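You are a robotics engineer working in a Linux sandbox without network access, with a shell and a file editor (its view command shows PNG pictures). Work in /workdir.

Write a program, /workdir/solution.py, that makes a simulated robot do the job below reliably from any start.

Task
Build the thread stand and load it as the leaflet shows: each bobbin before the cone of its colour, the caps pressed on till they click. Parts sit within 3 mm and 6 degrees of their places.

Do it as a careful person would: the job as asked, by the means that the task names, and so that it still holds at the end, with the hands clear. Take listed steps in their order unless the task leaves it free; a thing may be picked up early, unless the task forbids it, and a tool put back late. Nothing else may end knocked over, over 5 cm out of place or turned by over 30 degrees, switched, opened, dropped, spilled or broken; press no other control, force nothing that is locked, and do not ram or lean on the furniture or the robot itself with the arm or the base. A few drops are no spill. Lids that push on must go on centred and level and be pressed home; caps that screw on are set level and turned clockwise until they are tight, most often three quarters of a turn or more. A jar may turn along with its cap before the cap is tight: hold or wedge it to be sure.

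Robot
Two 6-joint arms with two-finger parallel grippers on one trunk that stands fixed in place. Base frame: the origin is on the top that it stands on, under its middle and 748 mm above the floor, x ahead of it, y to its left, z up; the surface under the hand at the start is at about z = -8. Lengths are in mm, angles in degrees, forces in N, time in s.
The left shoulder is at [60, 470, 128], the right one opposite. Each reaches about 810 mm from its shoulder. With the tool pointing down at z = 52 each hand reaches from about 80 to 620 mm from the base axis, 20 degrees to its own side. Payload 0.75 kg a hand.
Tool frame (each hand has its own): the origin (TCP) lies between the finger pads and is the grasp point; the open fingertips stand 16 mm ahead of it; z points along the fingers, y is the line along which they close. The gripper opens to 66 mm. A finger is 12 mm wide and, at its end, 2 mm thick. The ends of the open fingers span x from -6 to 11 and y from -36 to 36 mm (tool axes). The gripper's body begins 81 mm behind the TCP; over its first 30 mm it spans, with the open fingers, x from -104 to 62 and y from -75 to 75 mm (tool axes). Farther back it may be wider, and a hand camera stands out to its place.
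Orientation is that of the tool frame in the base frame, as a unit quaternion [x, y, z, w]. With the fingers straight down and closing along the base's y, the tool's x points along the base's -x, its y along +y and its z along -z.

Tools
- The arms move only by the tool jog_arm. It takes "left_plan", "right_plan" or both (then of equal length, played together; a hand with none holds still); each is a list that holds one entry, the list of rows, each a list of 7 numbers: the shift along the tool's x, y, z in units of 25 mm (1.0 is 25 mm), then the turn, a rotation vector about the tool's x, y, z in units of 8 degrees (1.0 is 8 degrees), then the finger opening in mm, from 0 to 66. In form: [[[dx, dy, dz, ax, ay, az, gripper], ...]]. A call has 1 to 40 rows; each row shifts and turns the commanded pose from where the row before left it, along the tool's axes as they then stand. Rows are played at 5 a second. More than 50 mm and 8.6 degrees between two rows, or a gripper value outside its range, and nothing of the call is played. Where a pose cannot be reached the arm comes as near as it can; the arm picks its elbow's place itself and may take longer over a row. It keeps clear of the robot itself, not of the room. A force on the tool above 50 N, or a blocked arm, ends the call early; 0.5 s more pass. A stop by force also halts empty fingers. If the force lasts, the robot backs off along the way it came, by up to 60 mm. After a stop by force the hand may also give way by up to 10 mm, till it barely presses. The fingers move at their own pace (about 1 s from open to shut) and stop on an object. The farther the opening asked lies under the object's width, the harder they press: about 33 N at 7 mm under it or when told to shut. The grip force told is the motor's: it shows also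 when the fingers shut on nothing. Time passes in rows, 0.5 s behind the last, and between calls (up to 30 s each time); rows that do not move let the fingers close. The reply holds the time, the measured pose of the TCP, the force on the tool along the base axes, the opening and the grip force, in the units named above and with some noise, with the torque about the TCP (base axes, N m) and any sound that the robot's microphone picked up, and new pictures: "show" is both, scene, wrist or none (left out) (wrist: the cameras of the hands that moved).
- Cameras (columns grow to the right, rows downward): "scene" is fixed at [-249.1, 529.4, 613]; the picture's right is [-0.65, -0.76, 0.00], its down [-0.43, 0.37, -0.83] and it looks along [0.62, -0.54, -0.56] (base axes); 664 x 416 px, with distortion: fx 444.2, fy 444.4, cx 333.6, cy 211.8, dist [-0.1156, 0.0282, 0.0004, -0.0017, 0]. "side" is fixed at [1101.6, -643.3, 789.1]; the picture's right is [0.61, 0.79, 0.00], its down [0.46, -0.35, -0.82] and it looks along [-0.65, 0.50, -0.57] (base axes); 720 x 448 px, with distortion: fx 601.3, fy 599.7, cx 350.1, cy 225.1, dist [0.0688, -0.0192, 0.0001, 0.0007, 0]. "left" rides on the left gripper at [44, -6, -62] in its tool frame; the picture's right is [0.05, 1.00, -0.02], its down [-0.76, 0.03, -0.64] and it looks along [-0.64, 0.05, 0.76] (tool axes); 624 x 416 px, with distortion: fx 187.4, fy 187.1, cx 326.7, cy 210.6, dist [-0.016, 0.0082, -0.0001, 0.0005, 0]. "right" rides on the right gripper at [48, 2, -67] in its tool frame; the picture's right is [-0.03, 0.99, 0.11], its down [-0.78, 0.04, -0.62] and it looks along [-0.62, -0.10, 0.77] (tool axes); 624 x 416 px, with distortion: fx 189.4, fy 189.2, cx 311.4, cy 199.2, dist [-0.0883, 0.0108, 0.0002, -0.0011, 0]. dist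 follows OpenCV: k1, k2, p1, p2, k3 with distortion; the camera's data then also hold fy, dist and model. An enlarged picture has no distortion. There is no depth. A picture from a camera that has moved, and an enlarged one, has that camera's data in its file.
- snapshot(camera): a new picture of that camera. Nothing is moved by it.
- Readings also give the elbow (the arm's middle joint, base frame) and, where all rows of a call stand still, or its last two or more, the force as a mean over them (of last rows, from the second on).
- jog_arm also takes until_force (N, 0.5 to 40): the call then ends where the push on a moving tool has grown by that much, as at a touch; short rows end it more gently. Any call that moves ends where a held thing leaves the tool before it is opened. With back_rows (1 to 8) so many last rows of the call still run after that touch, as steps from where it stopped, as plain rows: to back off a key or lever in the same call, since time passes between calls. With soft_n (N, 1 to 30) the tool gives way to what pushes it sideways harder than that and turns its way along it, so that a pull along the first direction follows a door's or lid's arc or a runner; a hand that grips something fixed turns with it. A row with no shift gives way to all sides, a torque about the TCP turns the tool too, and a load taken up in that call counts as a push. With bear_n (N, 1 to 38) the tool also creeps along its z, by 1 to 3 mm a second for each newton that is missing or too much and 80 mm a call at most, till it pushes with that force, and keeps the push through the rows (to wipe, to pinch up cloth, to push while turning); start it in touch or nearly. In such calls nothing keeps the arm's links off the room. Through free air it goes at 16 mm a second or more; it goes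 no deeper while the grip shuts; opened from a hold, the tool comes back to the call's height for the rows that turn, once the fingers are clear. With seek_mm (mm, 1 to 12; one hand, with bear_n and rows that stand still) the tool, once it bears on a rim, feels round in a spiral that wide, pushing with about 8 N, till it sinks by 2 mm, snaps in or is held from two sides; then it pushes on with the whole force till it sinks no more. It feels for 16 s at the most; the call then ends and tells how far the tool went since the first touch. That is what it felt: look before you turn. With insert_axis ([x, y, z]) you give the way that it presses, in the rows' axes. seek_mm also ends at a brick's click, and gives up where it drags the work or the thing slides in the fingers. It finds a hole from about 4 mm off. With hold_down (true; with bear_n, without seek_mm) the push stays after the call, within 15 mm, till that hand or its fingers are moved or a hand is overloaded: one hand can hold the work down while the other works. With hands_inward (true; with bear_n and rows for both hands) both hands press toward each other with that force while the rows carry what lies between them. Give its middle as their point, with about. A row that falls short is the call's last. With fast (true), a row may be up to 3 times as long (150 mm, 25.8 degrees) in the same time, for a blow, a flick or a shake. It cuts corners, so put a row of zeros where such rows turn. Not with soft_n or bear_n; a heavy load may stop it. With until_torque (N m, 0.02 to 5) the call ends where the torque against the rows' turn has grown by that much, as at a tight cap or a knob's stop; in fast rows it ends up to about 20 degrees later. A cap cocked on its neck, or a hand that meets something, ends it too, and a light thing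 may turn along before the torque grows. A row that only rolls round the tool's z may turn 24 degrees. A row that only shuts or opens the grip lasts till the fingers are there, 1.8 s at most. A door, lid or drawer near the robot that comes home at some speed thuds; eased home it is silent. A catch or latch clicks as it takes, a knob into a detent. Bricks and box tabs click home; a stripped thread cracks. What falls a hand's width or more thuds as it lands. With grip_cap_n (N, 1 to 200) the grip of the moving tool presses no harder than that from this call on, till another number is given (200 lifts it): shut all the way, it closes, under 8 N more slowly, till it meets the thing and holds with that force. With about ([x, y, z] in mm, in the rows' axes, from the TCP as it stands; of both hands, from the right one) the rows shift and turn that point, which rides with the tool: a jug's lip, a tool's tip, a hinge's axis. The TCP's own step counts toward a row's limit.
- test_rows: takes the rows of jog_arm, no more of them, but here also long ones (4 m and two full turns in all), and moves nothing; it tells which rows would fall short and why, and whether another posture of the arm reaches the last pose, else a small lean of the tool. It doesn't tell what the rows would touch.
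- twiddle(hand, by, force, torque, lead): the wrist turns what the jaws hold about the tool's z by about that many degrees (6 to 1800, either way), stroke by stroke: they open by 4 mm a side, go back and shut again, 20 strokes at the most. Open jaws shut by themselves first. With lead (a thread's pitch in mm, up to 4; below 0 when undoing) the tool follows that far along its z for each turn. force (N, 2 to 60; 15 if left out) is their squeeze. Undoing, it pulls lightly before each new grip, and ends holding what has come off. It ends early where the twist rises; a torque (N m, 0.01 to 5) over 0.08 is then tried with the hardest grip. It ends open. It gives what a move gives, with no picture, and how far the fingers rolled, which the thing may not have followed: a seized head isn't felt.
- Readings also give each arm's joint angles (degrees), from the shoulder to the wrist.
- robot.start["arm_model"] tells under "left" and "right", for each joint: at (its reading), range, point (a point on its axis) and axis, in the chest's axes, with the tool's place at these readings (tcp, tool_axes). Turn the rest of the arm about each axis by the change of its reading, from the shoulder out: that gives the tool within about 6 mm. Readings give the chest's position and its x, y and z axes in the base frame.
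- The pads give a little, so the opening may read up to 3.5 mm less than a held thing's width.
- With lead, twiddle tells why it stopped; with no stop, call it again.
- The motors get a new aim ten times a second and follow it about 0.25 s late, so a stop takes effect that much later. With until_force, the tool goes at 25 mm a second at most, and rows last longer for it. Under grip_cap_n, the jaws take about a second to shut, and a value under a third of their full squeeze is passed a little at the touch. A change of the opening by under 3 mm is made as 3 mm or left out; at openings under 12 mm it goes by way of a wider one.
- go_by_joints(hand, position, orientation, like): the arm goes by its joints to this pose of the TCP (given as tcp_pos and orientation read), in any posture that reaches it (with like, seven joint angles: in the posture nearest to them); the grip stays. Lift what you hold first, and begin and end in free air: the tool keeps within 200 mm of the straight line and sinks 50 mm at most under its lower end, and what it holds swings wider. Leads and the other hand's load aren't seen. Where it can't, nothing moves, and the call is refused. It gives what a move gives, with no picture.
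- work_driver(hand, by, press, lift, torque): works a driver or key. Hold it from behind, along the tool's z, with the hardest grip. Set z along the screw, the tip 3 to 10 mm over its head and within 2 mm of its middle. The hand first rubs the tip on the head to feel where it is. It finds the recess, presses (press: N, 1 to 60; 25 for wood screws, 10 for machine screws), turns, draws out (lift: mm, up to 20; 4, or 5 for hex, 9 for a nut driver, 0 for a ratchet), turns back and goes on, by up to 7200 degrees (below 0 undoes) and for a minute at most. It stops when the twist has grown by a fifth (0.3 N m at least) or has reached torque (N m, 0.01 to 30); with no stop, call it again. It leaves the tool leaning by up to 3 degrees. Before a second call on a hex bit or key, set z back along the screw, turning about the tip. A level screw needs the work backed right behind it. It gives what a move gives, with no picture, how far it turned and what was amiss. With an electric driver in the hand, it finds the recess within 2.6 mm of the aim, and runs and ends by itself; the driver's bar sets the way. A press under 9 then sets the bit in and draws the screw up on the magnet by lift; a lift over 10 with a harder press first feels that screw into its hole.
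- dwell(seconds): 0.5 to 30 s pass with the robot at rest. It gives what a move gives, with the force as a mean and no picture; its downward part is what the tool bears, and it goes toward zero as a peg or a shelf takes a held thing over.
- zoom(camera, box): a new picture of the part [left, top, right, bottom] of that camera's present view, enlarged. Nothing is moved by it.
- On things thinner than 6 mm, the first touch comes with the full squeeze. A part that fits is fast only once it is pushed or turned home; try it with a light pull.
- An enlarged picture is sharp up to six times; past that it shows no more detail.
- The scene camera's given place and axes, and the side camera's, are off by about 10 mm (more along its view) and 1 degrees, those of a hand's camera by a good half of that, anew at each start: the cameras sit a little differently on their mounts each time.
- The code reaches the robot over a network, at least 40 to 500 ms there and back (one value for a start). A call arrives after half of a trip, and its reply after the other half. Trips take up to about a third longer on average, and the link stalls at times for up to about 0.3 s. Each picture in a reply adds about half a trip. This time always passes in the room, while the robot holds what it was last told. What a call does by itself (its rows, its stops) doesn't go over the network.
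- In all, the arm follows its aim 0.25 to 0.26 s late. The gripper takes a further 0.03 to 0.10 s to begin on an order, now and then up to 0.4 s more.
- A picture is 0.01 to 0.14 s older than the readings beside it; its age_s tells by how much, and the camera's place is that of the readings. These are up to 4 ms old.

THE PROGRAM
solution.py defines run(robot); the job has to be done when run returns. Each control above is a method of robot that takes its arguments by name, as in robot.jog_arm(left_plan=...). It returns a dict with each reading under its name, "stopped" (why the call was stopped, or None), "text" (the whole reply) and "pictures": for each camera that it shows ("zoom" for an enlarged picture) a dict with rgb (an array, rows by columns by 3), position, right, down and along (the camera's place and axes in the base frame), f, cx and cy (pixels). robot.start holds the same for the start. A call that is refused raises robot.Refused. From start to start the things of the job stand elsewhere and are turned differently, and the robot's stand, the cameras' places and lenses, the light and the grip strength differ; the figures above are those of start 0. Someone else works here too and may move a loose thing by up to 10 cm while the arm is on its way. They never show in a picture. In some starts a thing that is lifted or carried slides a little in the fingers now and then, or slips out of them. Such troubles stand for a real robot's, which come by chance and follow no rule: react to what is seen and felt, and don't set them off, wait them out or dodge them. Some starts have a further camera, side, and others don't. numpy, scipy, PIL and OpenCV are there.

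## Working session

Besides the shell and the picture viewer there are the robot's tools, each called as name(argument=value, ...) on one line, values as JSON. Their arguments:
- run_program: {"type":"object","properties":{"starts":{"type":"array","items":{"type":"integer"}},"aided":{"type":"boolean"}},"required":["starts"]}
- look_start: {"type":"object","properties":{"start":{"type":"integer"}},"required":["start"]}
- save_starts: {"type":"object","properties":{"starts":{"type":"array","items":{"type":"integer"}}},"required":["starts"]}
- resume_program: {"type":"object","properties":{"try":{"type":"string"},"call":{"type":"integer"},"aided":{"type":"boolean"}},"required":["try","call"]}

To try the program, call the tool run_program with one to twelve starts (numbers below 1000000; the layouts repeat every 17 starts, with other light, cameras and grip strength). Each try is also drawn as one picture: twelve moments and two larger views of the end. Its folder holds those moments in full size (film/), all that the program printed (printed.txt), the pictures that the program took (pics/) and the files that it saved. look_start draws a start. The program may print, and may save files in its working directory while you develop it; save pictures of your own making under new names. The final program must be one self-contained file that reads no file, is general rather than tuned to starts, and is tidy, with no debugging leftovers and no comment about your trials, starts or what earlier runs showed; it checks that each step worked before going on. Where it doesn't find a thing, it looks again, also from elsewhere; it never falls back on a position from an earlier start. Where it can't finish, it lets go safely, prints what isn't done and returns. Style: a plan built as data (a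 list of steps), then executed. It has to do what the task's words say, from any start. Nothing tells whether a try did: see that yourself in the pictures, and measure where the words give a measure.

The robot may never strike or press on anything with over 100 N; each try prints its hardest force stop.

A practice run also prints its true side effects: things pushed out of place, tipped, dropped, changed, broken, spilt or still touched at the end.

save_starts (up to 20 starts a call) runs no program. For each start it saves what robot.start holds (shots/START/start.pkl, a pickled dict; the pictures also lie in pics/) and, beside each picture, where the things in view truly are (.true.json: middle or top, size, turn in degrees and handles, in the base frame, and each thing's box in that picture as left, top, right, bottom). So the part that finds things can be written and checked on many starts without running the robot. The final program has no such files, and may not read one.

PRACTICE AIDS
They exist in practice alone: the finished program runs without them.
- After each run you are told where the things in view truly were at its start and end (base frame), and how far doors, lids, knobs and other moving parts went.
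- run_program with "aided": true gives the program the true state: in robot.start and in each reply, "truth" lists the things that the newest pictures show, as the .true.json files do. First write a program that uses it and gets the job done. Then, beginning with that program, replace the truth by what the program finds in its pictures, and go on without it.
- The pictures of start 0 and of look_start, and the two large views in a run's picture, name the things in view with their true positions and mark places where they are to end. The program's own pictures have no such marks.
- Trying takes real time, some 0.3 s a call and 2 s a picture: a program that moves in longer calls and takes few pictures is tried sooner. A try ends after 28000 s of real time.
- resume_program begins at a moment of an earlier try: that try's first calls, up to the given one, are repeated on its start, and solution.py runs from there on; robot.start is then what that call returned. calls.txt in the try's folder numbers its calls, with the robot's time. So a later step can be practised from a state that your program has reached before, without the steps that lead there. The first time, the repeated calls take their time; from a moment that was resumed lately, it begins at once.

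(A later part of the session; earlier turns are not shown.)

View /tmp/a.png

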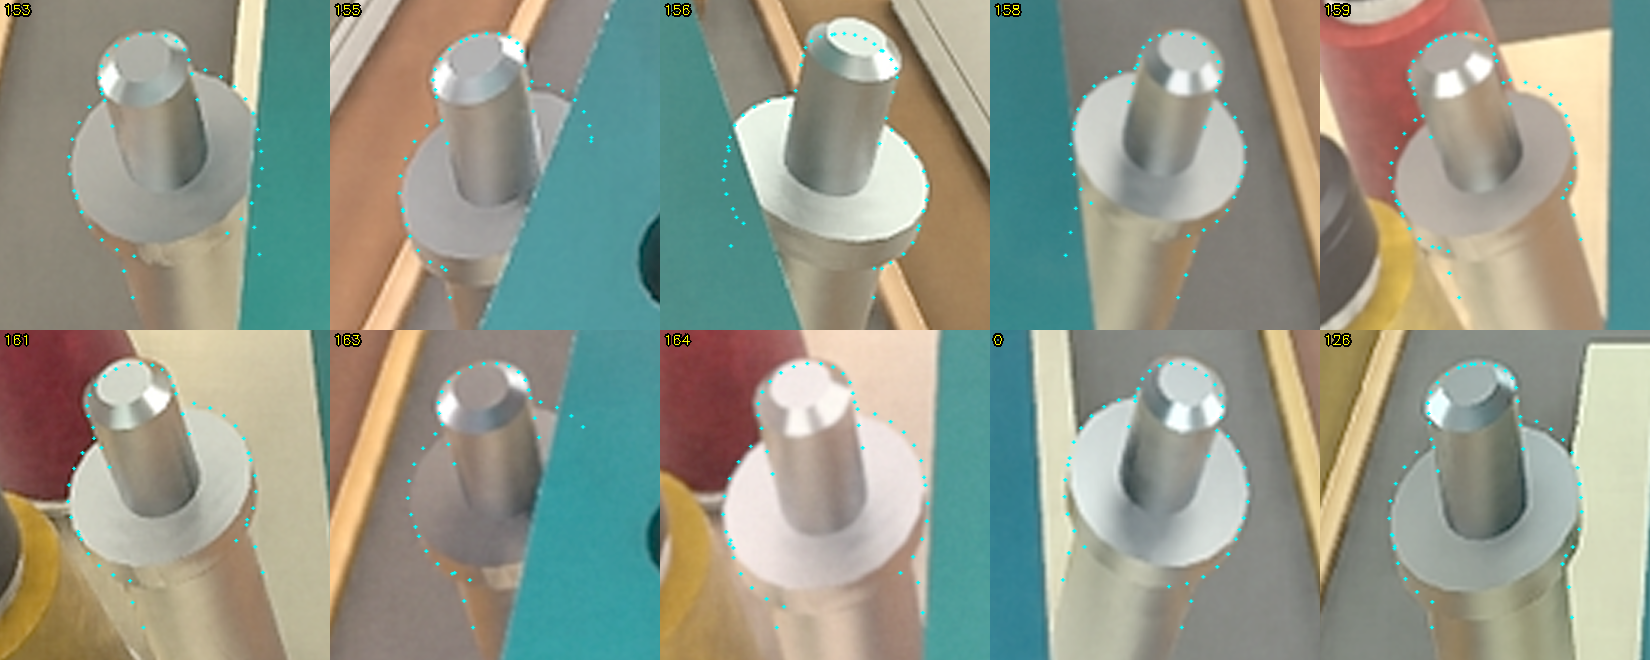

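```bash
cd /workdir && wc -l src/* && cat src/00_head.py src/10_geometry.py src/20_vision.py
```

```text
    19 src/00_head.py
   307 src/10_geometry.py
   247 src/20_vision.py
   356 src/30_arm.py
   189 src/40_scene.py
   259 src/50_planner.py
   217 src/55_lookout.py
   474 src/60_job.py
  2068 total
"""Builds the thread stand and loads it as its leaflet shows.

The hand cameras are first calibrated on the stand and on the fingers. Each part is then found,
gripped, measured in the fingers, lined up with its seat by sight, seated and checked.
Lengths are in mm and angles in degrees; poses are 4 x 4 matrices.
"""
import contextlib
import itertools
import re
from collections import namedtuple
from functools import cache, cached_property
from operator import itemgetter

import cv2
import numpy as np
from numpy.linalg import inv, norm
from scipy.ndimage import gaussian_filter1d, maximum_filter
from scipy.spatial import ConvexHull
from scipy.spatial.transform import Rotation
# ------------------------------------------------------------------------------------- poses

UP = np.array([0.0, 0.0, 1.0])
first = itemgetter(0)


def frame(rotation, position):
    pose = np.eye(4)
    pose[:3, :3] = rotation
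    pose[:3, 3] = position
    return pose


def shift(x=0.0, y=0.0, z=0.0):
    return frame(np.eye(3), (x, y, z))


def turn(axis, degrees):
    i, j = {"x": (1, 2), "y": (2, 0), "z": (0, 1)}[axis]
    pose = np.eye(4)
    pose[i, i] = pose[j, j] = np.cos(np.radians(degrees))
    pose[j, i] = np.sin(np.radians(degrees))
    pose[i, j] = -pose[j, i]
    return pose


def nudge(step):
    """The pose for six numbers: a shift and a rotation vector."""
    return frame(cv2.Rodrigues(np.radians(step[3:6]))[0], step[:3])


def offset(pose):
    """The six numbers for a pose; the inverse of nudge."""
    return np.r_[pose[:3, 3], Rotation.from_matrix(pose[:3, :3]).as_rotvec(degrees=True)]


def carry(pose, points):
    return np.asarray(points) @ pose[:3, :3].T + pose[:3, 3]


def unit(vectors):
    return vectors / (norm(vectors, axis=-1, keepdims=True) + 1e-9)


def angle(a, b):
    return np.degrees(np.arccos(np.clip(unit(a) @ unit(b), -1, 1)))


def bearing(vector):
    return np.degrees(np.arctan2(vector[1], vector[0]))


def lattice(xs, ys, zs):
    return np.stack(np.meshgrid(xs, ys, zs, indexing="ij"), -1).reshape(-1, 3).astype(float)


def spread(half, step):
    count = int(half / step + 1e-6)
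    return step * np.arange(-count, count + 1)


# ------------------------------------------------------------------------------------ shapes

def line(start, end, count):
    """Samples of a straight edge, each a point and its tangent."""
    start, along = np.array(start, float), np.subtract(end, start)
    points = start + (np.arange(count)[:, None] + 0.5) / count * along
    return np.hstack([points, np.tile(unit(along), (count, 1))])


def ring(radius, z, count, x=0.0, y=0.0):
    """Samples of a level circle."""
    a = 2 * np.pi * (np.arange(count) + 0.5) / count
    cos, sin, zero = np.cos(a), np.sin(a), np.zeros(count)
    return np.stack([x + radius * cos, y + radius * sin, z + zero, -sin, cos, zero], 1)


def rectangle(half_x, half_y, z, step, x=0.0, y=0.0):
    corners = [(x + i * half_x, y + j * half_y, z) for i, j in ((1, -1), (1, 1), (-1, 1), (-1, -1))]
    return np.vstack([line(a, b, max(5, int(norm(np.subtract(a, b)) / step)))
                      for a, b in zip(corners, corners[1:] + corners[:1])])


class Shape:
    """A body of convex pieces, known in a picture by its marks and, at its contour, by its rims."""

    lying, reversible = 90.0, False

    def __init__(self, pieces, marks=(), scale=1.0, rims=()):
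        self.pieces = [scale * np.array(piece) for piece in pieces]
        self.scale, self.corners = scale, np.vstack(self.pieces)
        self.middle = (self.corners.min(0) + self.corners.max(0)) / 2
        self.radius = norm(self.corners - self.middle, axis=1).max()
        self.height = self.corners[:, 2].max()
        self.hulls = [np.unique(ConvexHull(piece).equations.round(5), axis=0) for piece in self.pieces]
        self.marks, self.rims = (np.vstack([np.zeros((0, 6)), *edges]) * ([scale] * 3 + [1] * 3)
                                 for edges in (marks, rims))

    @cached_property
    def inside(self):
        """Points that fill the body."""
        step = min(self.radius / 6, 7)
        points = self.middle + lattice(*(spread(half, step) for half in np.ptp(self.corners, axis=0) / 2))
        return points[self.clearance(points) < -0.5]

    @cached_property
    def points(self):
        """Points that stand for the body in checks of clearance."""
        return np.vstack([self.corners, self.inside])

    def clearance(self, points):
        """About how far each point is outside the body."""
        return np.min([(points @ hull[:, :3].T + hull[:, 3]).max(1) for hull in self.hulls], 0)

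    def hides(self, points, eye, margin):
        """Which points the body, grown by margin, hides from the eye."""
        hidden = np.zeros(len(points), bool)
        for hull in self.hulls:
            near = points @ hull[:, :3].T + hull[:, 3] - margin
            slope = (eye - points) @ hull[:, :3].T + 1e-9
            crossing = -near / slope
            enters = np.where(slope < 0, crossing, 0).max(1)
            leaves = np.where(slope > 0, crossing, 1).min(1)
            hidden |= enters < leaves
        return hidden

    def contour(self, eye):
        return self.rims

    def outline(self, eye):
        """The edge samples that show from the eye, each with the side (1 or -1; 0 for a mark) that is outside."""
        contour = self.contour(eye)
        sights = unit(contour[:, :3] - eye)
        shown = ~self.hides(contour[:, :3] + 5 * sights, eye, -0.05)
        contour, sights = contour[shown], sights[shown]
        beside = contour[:, :3] + 25 * sights + 0.8 * unit(np.cross(contour[:, 3:], sights))
        marks = self.marks[~self.hides(self.marks[:, :3], eye, -0.5)]
        return np.vstack([np.c_[contour, 1 - 2 * self.hides(beside, eye, 0)], np.c_[marks, np.zeros(len(marks))]])


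class Plate(Shape):
    """A pale plate. Where its side shows as a thin strip, the top's edge cannot be told and is left out."""

    def outline(self, eye):
        samples = super().outline(eye)
        strip = PLATE * abs(unit(np.cross(samples[:, 3:6], samples[:, :3] - eye))[:, 2])
        covered = self.hides(samples[:, :3] - 0.9 * PLATE * self.scale * UP, eye, -0.05)
        return samples[covered | (strip < 1) | (strip > 7)]


class Lathe(Shape):
    """A turned body: convex sections, each a list of (radius, z), and circles marked on it."""

    def __init__(self, sections, marks=(), scale=1.0):
        pieces = [np.vstack([ring(r, z, 16)[:, :3] for r, z in section]) for section in sections]
        super().__init__(pieces, [ring(r, z, int(10 + 1.5 * r)) for r, z in marks], scale)
        self.sections = [scale * np.array(section, float) for section in sections]
        self.rims = np.vstack([ring(r, z, int(14 + 2 * r)) for r, z in np.vstack(self.sections)])

    def contour(self, eye):
        samples = [self.rims]
        reach, facing = np.hypot(eye[0], eye[1]) + 1e-6, np.arctan2(eye[1], eye[0])
        for section in self.sections:
            for (r0, z0), (r1, z1) in zip(section, section[1:]):
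                cosine = (r0 + (r1 - r0) * (eye[2] - z0) / (z1 - z0)) / reach
                if z1 - z0 < 2 or abs(cosine) >= 1:
                    continue
                count = 1 + int(0.45 * (z1 - z0) * reach / norm(eye - z0 * UP))
                for a in (facing - np.arccos(cosine), facing + np.arccos(cosine)):
                    out = np.array([np.cos(a), np.sin(a), 0])
                    samples.append(line(r0 * out + z0 * UP, r1 * out + z1 * UP, count))
        return np.vstack(samples)

    @cached_property
    def reversible(self):
        radii = np.vstack(self.sections)[:, 0]
        return bool((radii == radii[::-1]).all())

    @cached_property
    def lying(self):
        """How far the axis leans when the body lies on its side."""
        profile = np.vstack(self.sections)
        hull = profile[ConvexHull(profile).vertices]
        outward, upward = max(np.roll(hull, -1, axis=0) - hull, key=lambda side: side[1])
< truncated lines 256-350 >
...HOLE_X, y) for y in PITCH),
                       *(ring(10.25, 0, 10, PEG_X, y) for y in PITCH)])
    drawn = np.hstack([carry(DRAWING, drawn[:, :3]), unit(drawn[:, 3:] @ DRAWING[:3, :3].T)])
    easel = np.vstack([lattice((0, 195), (-212, 212), [0]), lattice([154.3], (-212, 212), [270])])
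    return Shape([easel + [0.3, 0, 0]], [drawn], scale)


# A finger's corners in the tool's frame; y counts outward from half the opening.
FINGER = {
    "tip_near": (8.44, 0.18, 15.84), "tip_far": (-1.44, 0.13, 16.16), "tip_out": (8.65, 1.37, 15.87),
    "knee_in": (18.0, 6.5, -36.7), "knee_out": (19.25, 23.04, -36.36),
    "root_far": (-26.4, 7.54, -50.78), "root_out": (-26.4, 26.0, -55.0),
    "window_tip": (2.39, 1.64, -2.34), "window_far": (-17.5, 7.35, -55.39),
    "window_near": (10.0, 6.37, -43.18),
}
PADS = np.array([3.5, 0.0, 8.0])       # the middle of the grip
FINGER_EDGES = [("tip_near", "tip_far", 10), ("tip_out", "knee_out", 14),
                ("tip_far", "root_far", 14), ("window_tip", "window_far", 10),
                ("window_tip", "window_near", 10)]


def fingers(opening):
    pieces, edges = [], []
    for side in (-1, 1):
        at = {name: (x, side * (y + opening / 2), z) for name, (x, y, z) in FINGER.items()}
        pieces.append(list(at.values()))
        pieces.append(lattice((-27, 25), side * (opening / 2 + np.array([7, 27])), (-64, -40)))
        edges += [line(at[a], at[b], count) for a, b, count in FINGER_EDGES]
    return Shape(pieces, edges)
# ------------------------------------------------------------------------------------ vision

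RIM = 2.0       # of edges this close together, the outermost is taken for a contour
BLOOM = 1.4     # how far blur moves an edge toward its dark side, by its contrast


class Picture:
    """A camera's picture with its lens and the pose from which it is believed to be taken."""

    def __init__(self, data):
        self.lens = np.array([[data["f"], 0, data["cx"]],
                              [0, data.get("fy", data["f"]), data["cy"]], [0, 0, 1.0]])
        self.rgb = np.array(data["rgb"], np.float32)
        if data.get("dist") is not None:
            self.rgb = cv2.undistort(self.rgb, self.lens, np.array(data["dist"], float))
        self.size = np.array(self.rgb.shape[1::-1])
        self.pose = frame(np.transpose([data["right"], data["down"], data["along"]]),
                          data["position"])
        self.joints = None
        self.fingers = None     # as a body in the camera's frame
        self.widened = {}

    @property
    def eye(self):
        return self.pose[:3, 3]

    def project(self, points):
        local = (np.asarray(points) - self.eye) @ (self.pose[:3, :3] @ self.lens.T)
        depth = local[..., 2:]
        return np.where(depth > 5, local[..., :2] / np.maximum(depth, 5), -1e4)

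    def per_mm(self, points):
        """Pixels to the millimetre at these points."""
        return self.lens[0, 0] / np.maximum((points - self.eye) @ self.pose[:3, 2], 5)

    def rays(self, pixels):
        return np.c_[pixels, np.ones(len(pixels))] @ (self.pose[:3, :3] @ inv(self.lens)).T

    def shows(self, points, blockers=()):
        """Which points lie in the picture with no finger or other blocker in front of them."""
        pixels = self.project(points)
        shown = ((pixels > 3) & (pixels < self.size - 4)).all(-1)
        if self.fingers:
            blockers = [*blockers, (self.fingers.shape, self.pose @ self.fingers.pose)]
        return shown & ~self.blocked(points, blockers)

    def blocked(self, points, blockers):
        hidden, sights = np.zeros(len(points), bool), unit(points - self.eye)
        for shape, pose in blockers:
            towards = carry(pose, shape.middle) - self.eye
            near = towards @ towards - (sights @ towards) ** 2 < shape.radius ** 2
            if near.any():
                back = inv(pose)
                margin = 0.5 if shape.radius < 90 else -1.5     # a base does not hide what is on it
                hidden[near] |= shape.hides(carry(back, points[near]), carry(back, self.eye), margin)
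        return hidden

    def colours(self, pixels):
        flat = np.float32(pixels).reshape(-1, pixels.shape[-2], 2)
        found = cv2.remap(self.rgb, flat, None, cv2.INTER_LINEAR, borderMode=cv2.BORDER_REPLICATE)
        return found.reshape(*pixels.shape[:-1], 3)

    def outline(self, body, blockers=()):
        """The points of a body's outline that show, their pixels, the normals and the outer sides."""
        samples = body.shape.outline(carry(inv(body.pose), self.eye))
        samples = samples[self.shows(carry(body.pose, samples[:, :3]), blockers)]
        points = carry(body.pose, samples[:, :3])
        pixels = self.project(points)
        along = unit(self.project(carry(body.pose, samples[:, :3] + 0.1 * samples[:, 3:6])) - pixels)
        return points, pixels, along[:, ::-1] * [1, -1], samples[:, 6]

    def edges_across(self, pixels, normals, reach):
        """The offsets and strengths (0 to 1) of the edges met along each normal."""
        steps = spread(reach + 2, 0.5)
        rays = pixels[:, None] + steps[:, None] * normals[:, None]
        aside = 1.5 * (normals[:, ::-1] * [1, -1])[:, None]
        left, middle, right = (self.colours(rays + k * aside) for k in (-1, 0, 1))
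        level, slope = (gaussian_filter1d(left + middle + right, 1.8, axis=1, order=k) for k in (0, 1))
        across = norm(slope, axis=2) / 2.6
        lengthwise = norm(gaussian_filter1d(right - left, 1.8, axis=1), axis=2)[:, 1:-1] / 5.2
        before, here, after = across[:, :-2], across[:, 1:-1], across[:, 2:]
        peak = (here > before) & (here >= after) & (here > self.grain) & (here > 1.5 * lengthwise)
        fine = 0.25 * (before - after) / np.minimum(before - 2 * here + after, -1e-6)
        fine += BLOOM * (slope.sum(2) / (level.sum(2) + 20))[:, 1:-1]
        return steps[1:-1] + peak * fine, peak * here / (here + 3 * self.grain)

    def gradients(self):
        smooth = cv2.GaussianBlur(self.rgb, (0, 0), 0.7)
        return [cv2.Sobel(smooth, -1, dx, 1 - dx, scale=1 / 8) for dx in (1, 0)]

    @cached_property
    def grain(self):
        """The slope of brightness that noise alone reaches."""
        across, down = self.gradients()
        return 0.4 + 1.5 * np.sqrt(np.percentile((across ** 2 + down ** 2).mean(2)[::3, ::3], 30))

    @cached_property
    def strokes(self):
        """Eight maps of the thinned edges' strength (0 to 200), one for each direction of the normal."""
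        across, down = self.gradients()
        double = ((across + 1j * down) ** 2).mean(2)
        slope, normal = np.sqrt(abs(double)), np.angle(double) / 2
        rows, columns = np.indices(slope.shape, np.float32)
        for sign in (-1, 1):
            beside = cv2.remap(np.sqrt(abs(double)), columns + sign * np.cos(normal),
                               rows + sign * np.sin(normal), cv2.INTER_LINEAR)
            slope = slope * (slope >= beside)
        strength = slope ** 2 / (slope ** 2 + (1.6 * self.grain) ** 2)
        return [np.uint8(0.5 + 200 * strength * np.clip(2.6 * np.cos(2 * normal - k * np.pi / 4) - 1.4, 0, 1))
                for k in range(8)]

    def edge_maps(self, slack):
        """The strokes, widened by slack (pixels); 255 where nothing can be seen."""
        radius = max(1, int(round(slack)))
        if radius not in self.widened:
            disc = cv2.getStructuringElement(cv2.MORPH_ELLIPSE, (2 * radius + 1,) * 2)
            maps = np.array([cv2.GaussianBlur(cv2.dilate(stroke, disc), (0, 0), 0.5 * radius)
                             for stroke in self.strokes])
            maps[:, ~self.unhidden] = 255
            self.widened = dict([*self.widened.items()][-2:]) | {radius: maps}
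        return self.widened[radius]

    @cached_property
    def unhidden(self):
        width, height = self.size
        rows, columns = np.linspace(0, height - 1, 70), np.linspace(0, width - 1, 104)
        shown = self.shows(self.eye + 300 * self.rays(lattice(rows, columns, [0])[:, 1::-1]))
        return cv2.resize(np.float32(shown).reshape(70, 104), (width, height)) > 0.9


def scan(pictures, body, moves, slack, blockers=()):
    """How much of a body's outline lies within slack (mm) of edges, for each of many shifts."""
    hits, seen = np.zeros(len(moves)), np.zeros(len(moves))
    for picture in pictures:
        samples = body.shape.outline(carry(inv(body.pose), picture.eye))
        samples = samples[~picture.blocked(carry(body.pose, samples[:, :3]), blockers)]
        samples = samples[::1 + len(samples) // 75]
        if len(samples) < 8:
            continue
        points = carry(body.pose, samples[:, :3])
        along = picture.project(points + 0.1 * samples[:, 3:6] @ body.pose[:3, :3].T) \
            - picture.project(points)
        direction = np.round(np.arctan2(along[:, 1], along[:, 0]) * 8 / np.pi + 4).astype(int) % 8
        maps = picture.edge_maps(min(slack * picture.per_mm(points).min(), 12))
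        to_picture = picture.pose[:3, :3] @ picture.lens.T
        u, v, depth = (np.float32((points - picture.eye) @ axis) + np.float32(moves @ axis)[:, None]
                       for axis in to_picture.T)
        column, row = (np.clip(w / np.maximum(depth, 1) + 0.5, 0, size - 1).astype(np.int32)
                       for w, size in zip((u, v), picture.size))
        found = maps[direction, row, column]
        hits += (found * (found < 255)).mean(1) / 200
        seen += (found < 255).mean(1)
    return hits / (seen + 0.5)


Match = namedtuple("Match", "pose step covariance support count")


def fit(picture, body, pivot, covariance, reach, blockers=(), start=None):
    """Moves a body till its outline lies on the picture's edges.

    The body shifts and turns in the pivot's frame, as far as the covariance lets it. Edges are
    first sought within reach (mm). The match's support is the share of the outline that found one.
    """
    prior, relative = inv(covariance), inv(pivot) @ body.pose
    step = np.zeros(6) if start is None else offset(inv(pivot) @ start @ inv(relative))
    information, support = prior, np.zeros(1)
    for width in np.geomspace(reach, 0.5, 4):
        at = pivot @ nudge(step)
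        points, pixels, normals, outside = picture.outline(Body(body.shape, at @ relative), blockers)
        if len(points) < 8:
            return Match(body.pose, np.zeros(6), covariance, 0.0, 0)
        window = np.hypot(width * picture.per_mm(points), 1.5)
        normals[outside < 0] *= -1
        rim = int(2 * RIM * picture.per_mm(points).mean())
        offsets, strengths = picture.edges_across(pixels, normals, min(1.3 * window.max() + rim / 2, 60))
        beyond = np.zeros_like(strengths)
        for k in range(1, rim):
            beyond[:, :-k] = np.maximum(beyond[:, :-k], strengths[:, k:])
        outermost = 1 - abs(outside[:, None]) * np.clip(4 * beyond - 1.3, 0, 0.95)
        local, rows = carry(inv(at), points), np.arange(len(points))
        slopes = np.stack([((picture.project(carry(pivot @ nudge(step + tiny), local)) - pixels)
                            * normals).sum(1) * 100 for tiny in 0.01 * np.eye(6)], 1)
        slopes[np.abs(slopes).max(1) > 1e3] = 0
        change = np.zeros(6)
        for narrowing in (0.7, 0.6, 0.5, 0.4):
            sigma = narrowing * window
            misses = offsets - (slopes @ change)[:, None]
            votes = strengths * np.exp(-0.5 * (misses / sigma[:, None]) ** 2)
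            best, support = (votes * outermost).argmax(1), votes.max(1)
            weighted = slopes.T * (votes * outermost)[rows, best] / sigma ** 2
            information = weighted @ slopes + prior
            change = np.linalg.solve(information, weighted @ offsets[rows, best] - prior @ step)
        step = step + change
    return Match(pivot @ nudge(step) @ relative, step, inv(information),
                 np.minimum(support / 0.35, 1).mean(), len(support))


def leeway(*sigmas):
    """The covariance for how far each of a pose's six numbers may be off."""
    return np.diag(np.square(sigmas, dtype=float))


def seek(picture, body, reach, turning=0.0, blockers=(), leaning=0.0):
    """Fits a resting body that may be shifted (mm), turned and leant (degrees) by up to so much."""
    outline = carry(body.pose, body.shape.outline(carry(inv(body.pose), picture.eye))[:, :3])
    pivot, extent = shift(*outline.mean(0)), norm(outline - outline.mean(0), axis=1).max()
    step = np.clip(reach / 25, 1, 2.5)
    close = step == 1 and picture.per_mm(pivot[:3, 3]) > 2.8        # then its size tells its height
    moves = lattice(spread(reach, step), spread(reach, step), (-3, 0, 3) if close else [0])
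    leans, found = spread(leaning, min(150 / extent, 7)), []
    for swing in lattice(leans, leans, spread(turning, 100 * step / extent)):
        pose = pivot @ nudge(np.r_[0, 0, 0, swing]) @ inv(pivot) @ body.pose
        scores = scan([picture], Body(body.shape, pose), moves, step, blockers)
        scores -= 0.03 * norm(moves, axis=1) / reach + 0.002 * norm(swing[:2])
        found.append((scores.max(), shift(*moves[scores.argmax()]), pose))
    _, move, pose = max(found, key=first)
    if abs(pose[2, 2]) > 0.997 and not leaning:
        doubt = leeway(2, 2, 1.5 if close else 0.3, 0.6, 0.6, 3)
    else:
        doubt = leeway(3, 3, 3 if close else 1, 3, 3, 3)
    return fit(picture, Body(body.shape, move @ pose), move @ pivot, doubt, 1.5 + step, blockers)


def plate_guesses(picture, guess):
    """Poses at which a pale plate with a row of four holes shows near the guess, best first."""
    stand = kit(1.0)["stand"]
    xs, ys = spread(230, 2.5), spread(330, 2.5)
    ground = lattice(xs, ys, [0])
    places = carry(guess, ground)
    pale = picture.colours(picture.project(places).reshape(len(xs), len(ys), 2)).min(2)
    shown = picture.shows(places).reshape(pale.shape)
    level = np.percentile(pale[shown], [35, 95]).mean()
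    pale = np.float32(np.tanh((pale - level) / 25) * shown)
    us, vs = spread(100, 2.5), spread(175, 2.5)
    found = []
    for size, yaw in itertools.product(np.arange(0.82, 1.15, 0.03), spread(24, 2)):
        x, y, _ = carry(turn("z", -yaw), lattice(us, vs, [0]) / size).T
        outside = np.maximum(abs(x) - stand.corners[:, 0].max(), abs(y) - stand.corners[:, 1].max())
        hole = np.hypot(x - HOLE_X, np.abs(y[:, None] - PITCH).min(1))
        pattern = np.select([hole < 6, hole < 10, abs(outside) < 10], [-5, 3, -np.sign(outside)])
        scores = cv2.matchTemplate(pale, np.float32(pattern).reshape(len(us), -1), cv2.TM_CCORR)
        i, j = np.unravel_index(scores.argmax(), scores.shape)
        pose = guess @ shift(xs[i] - us[0], ys[j] - vs[0]) @ turn("z", yaw)
        pose[:3, 3] = picture.eye + (pose[:3, 3] - picture.eye) / size
        found.append((scores[i, j] / size, pose))
    return [pose for _, pose in sorted(found, key=first, reverse=True)[:6]]
```

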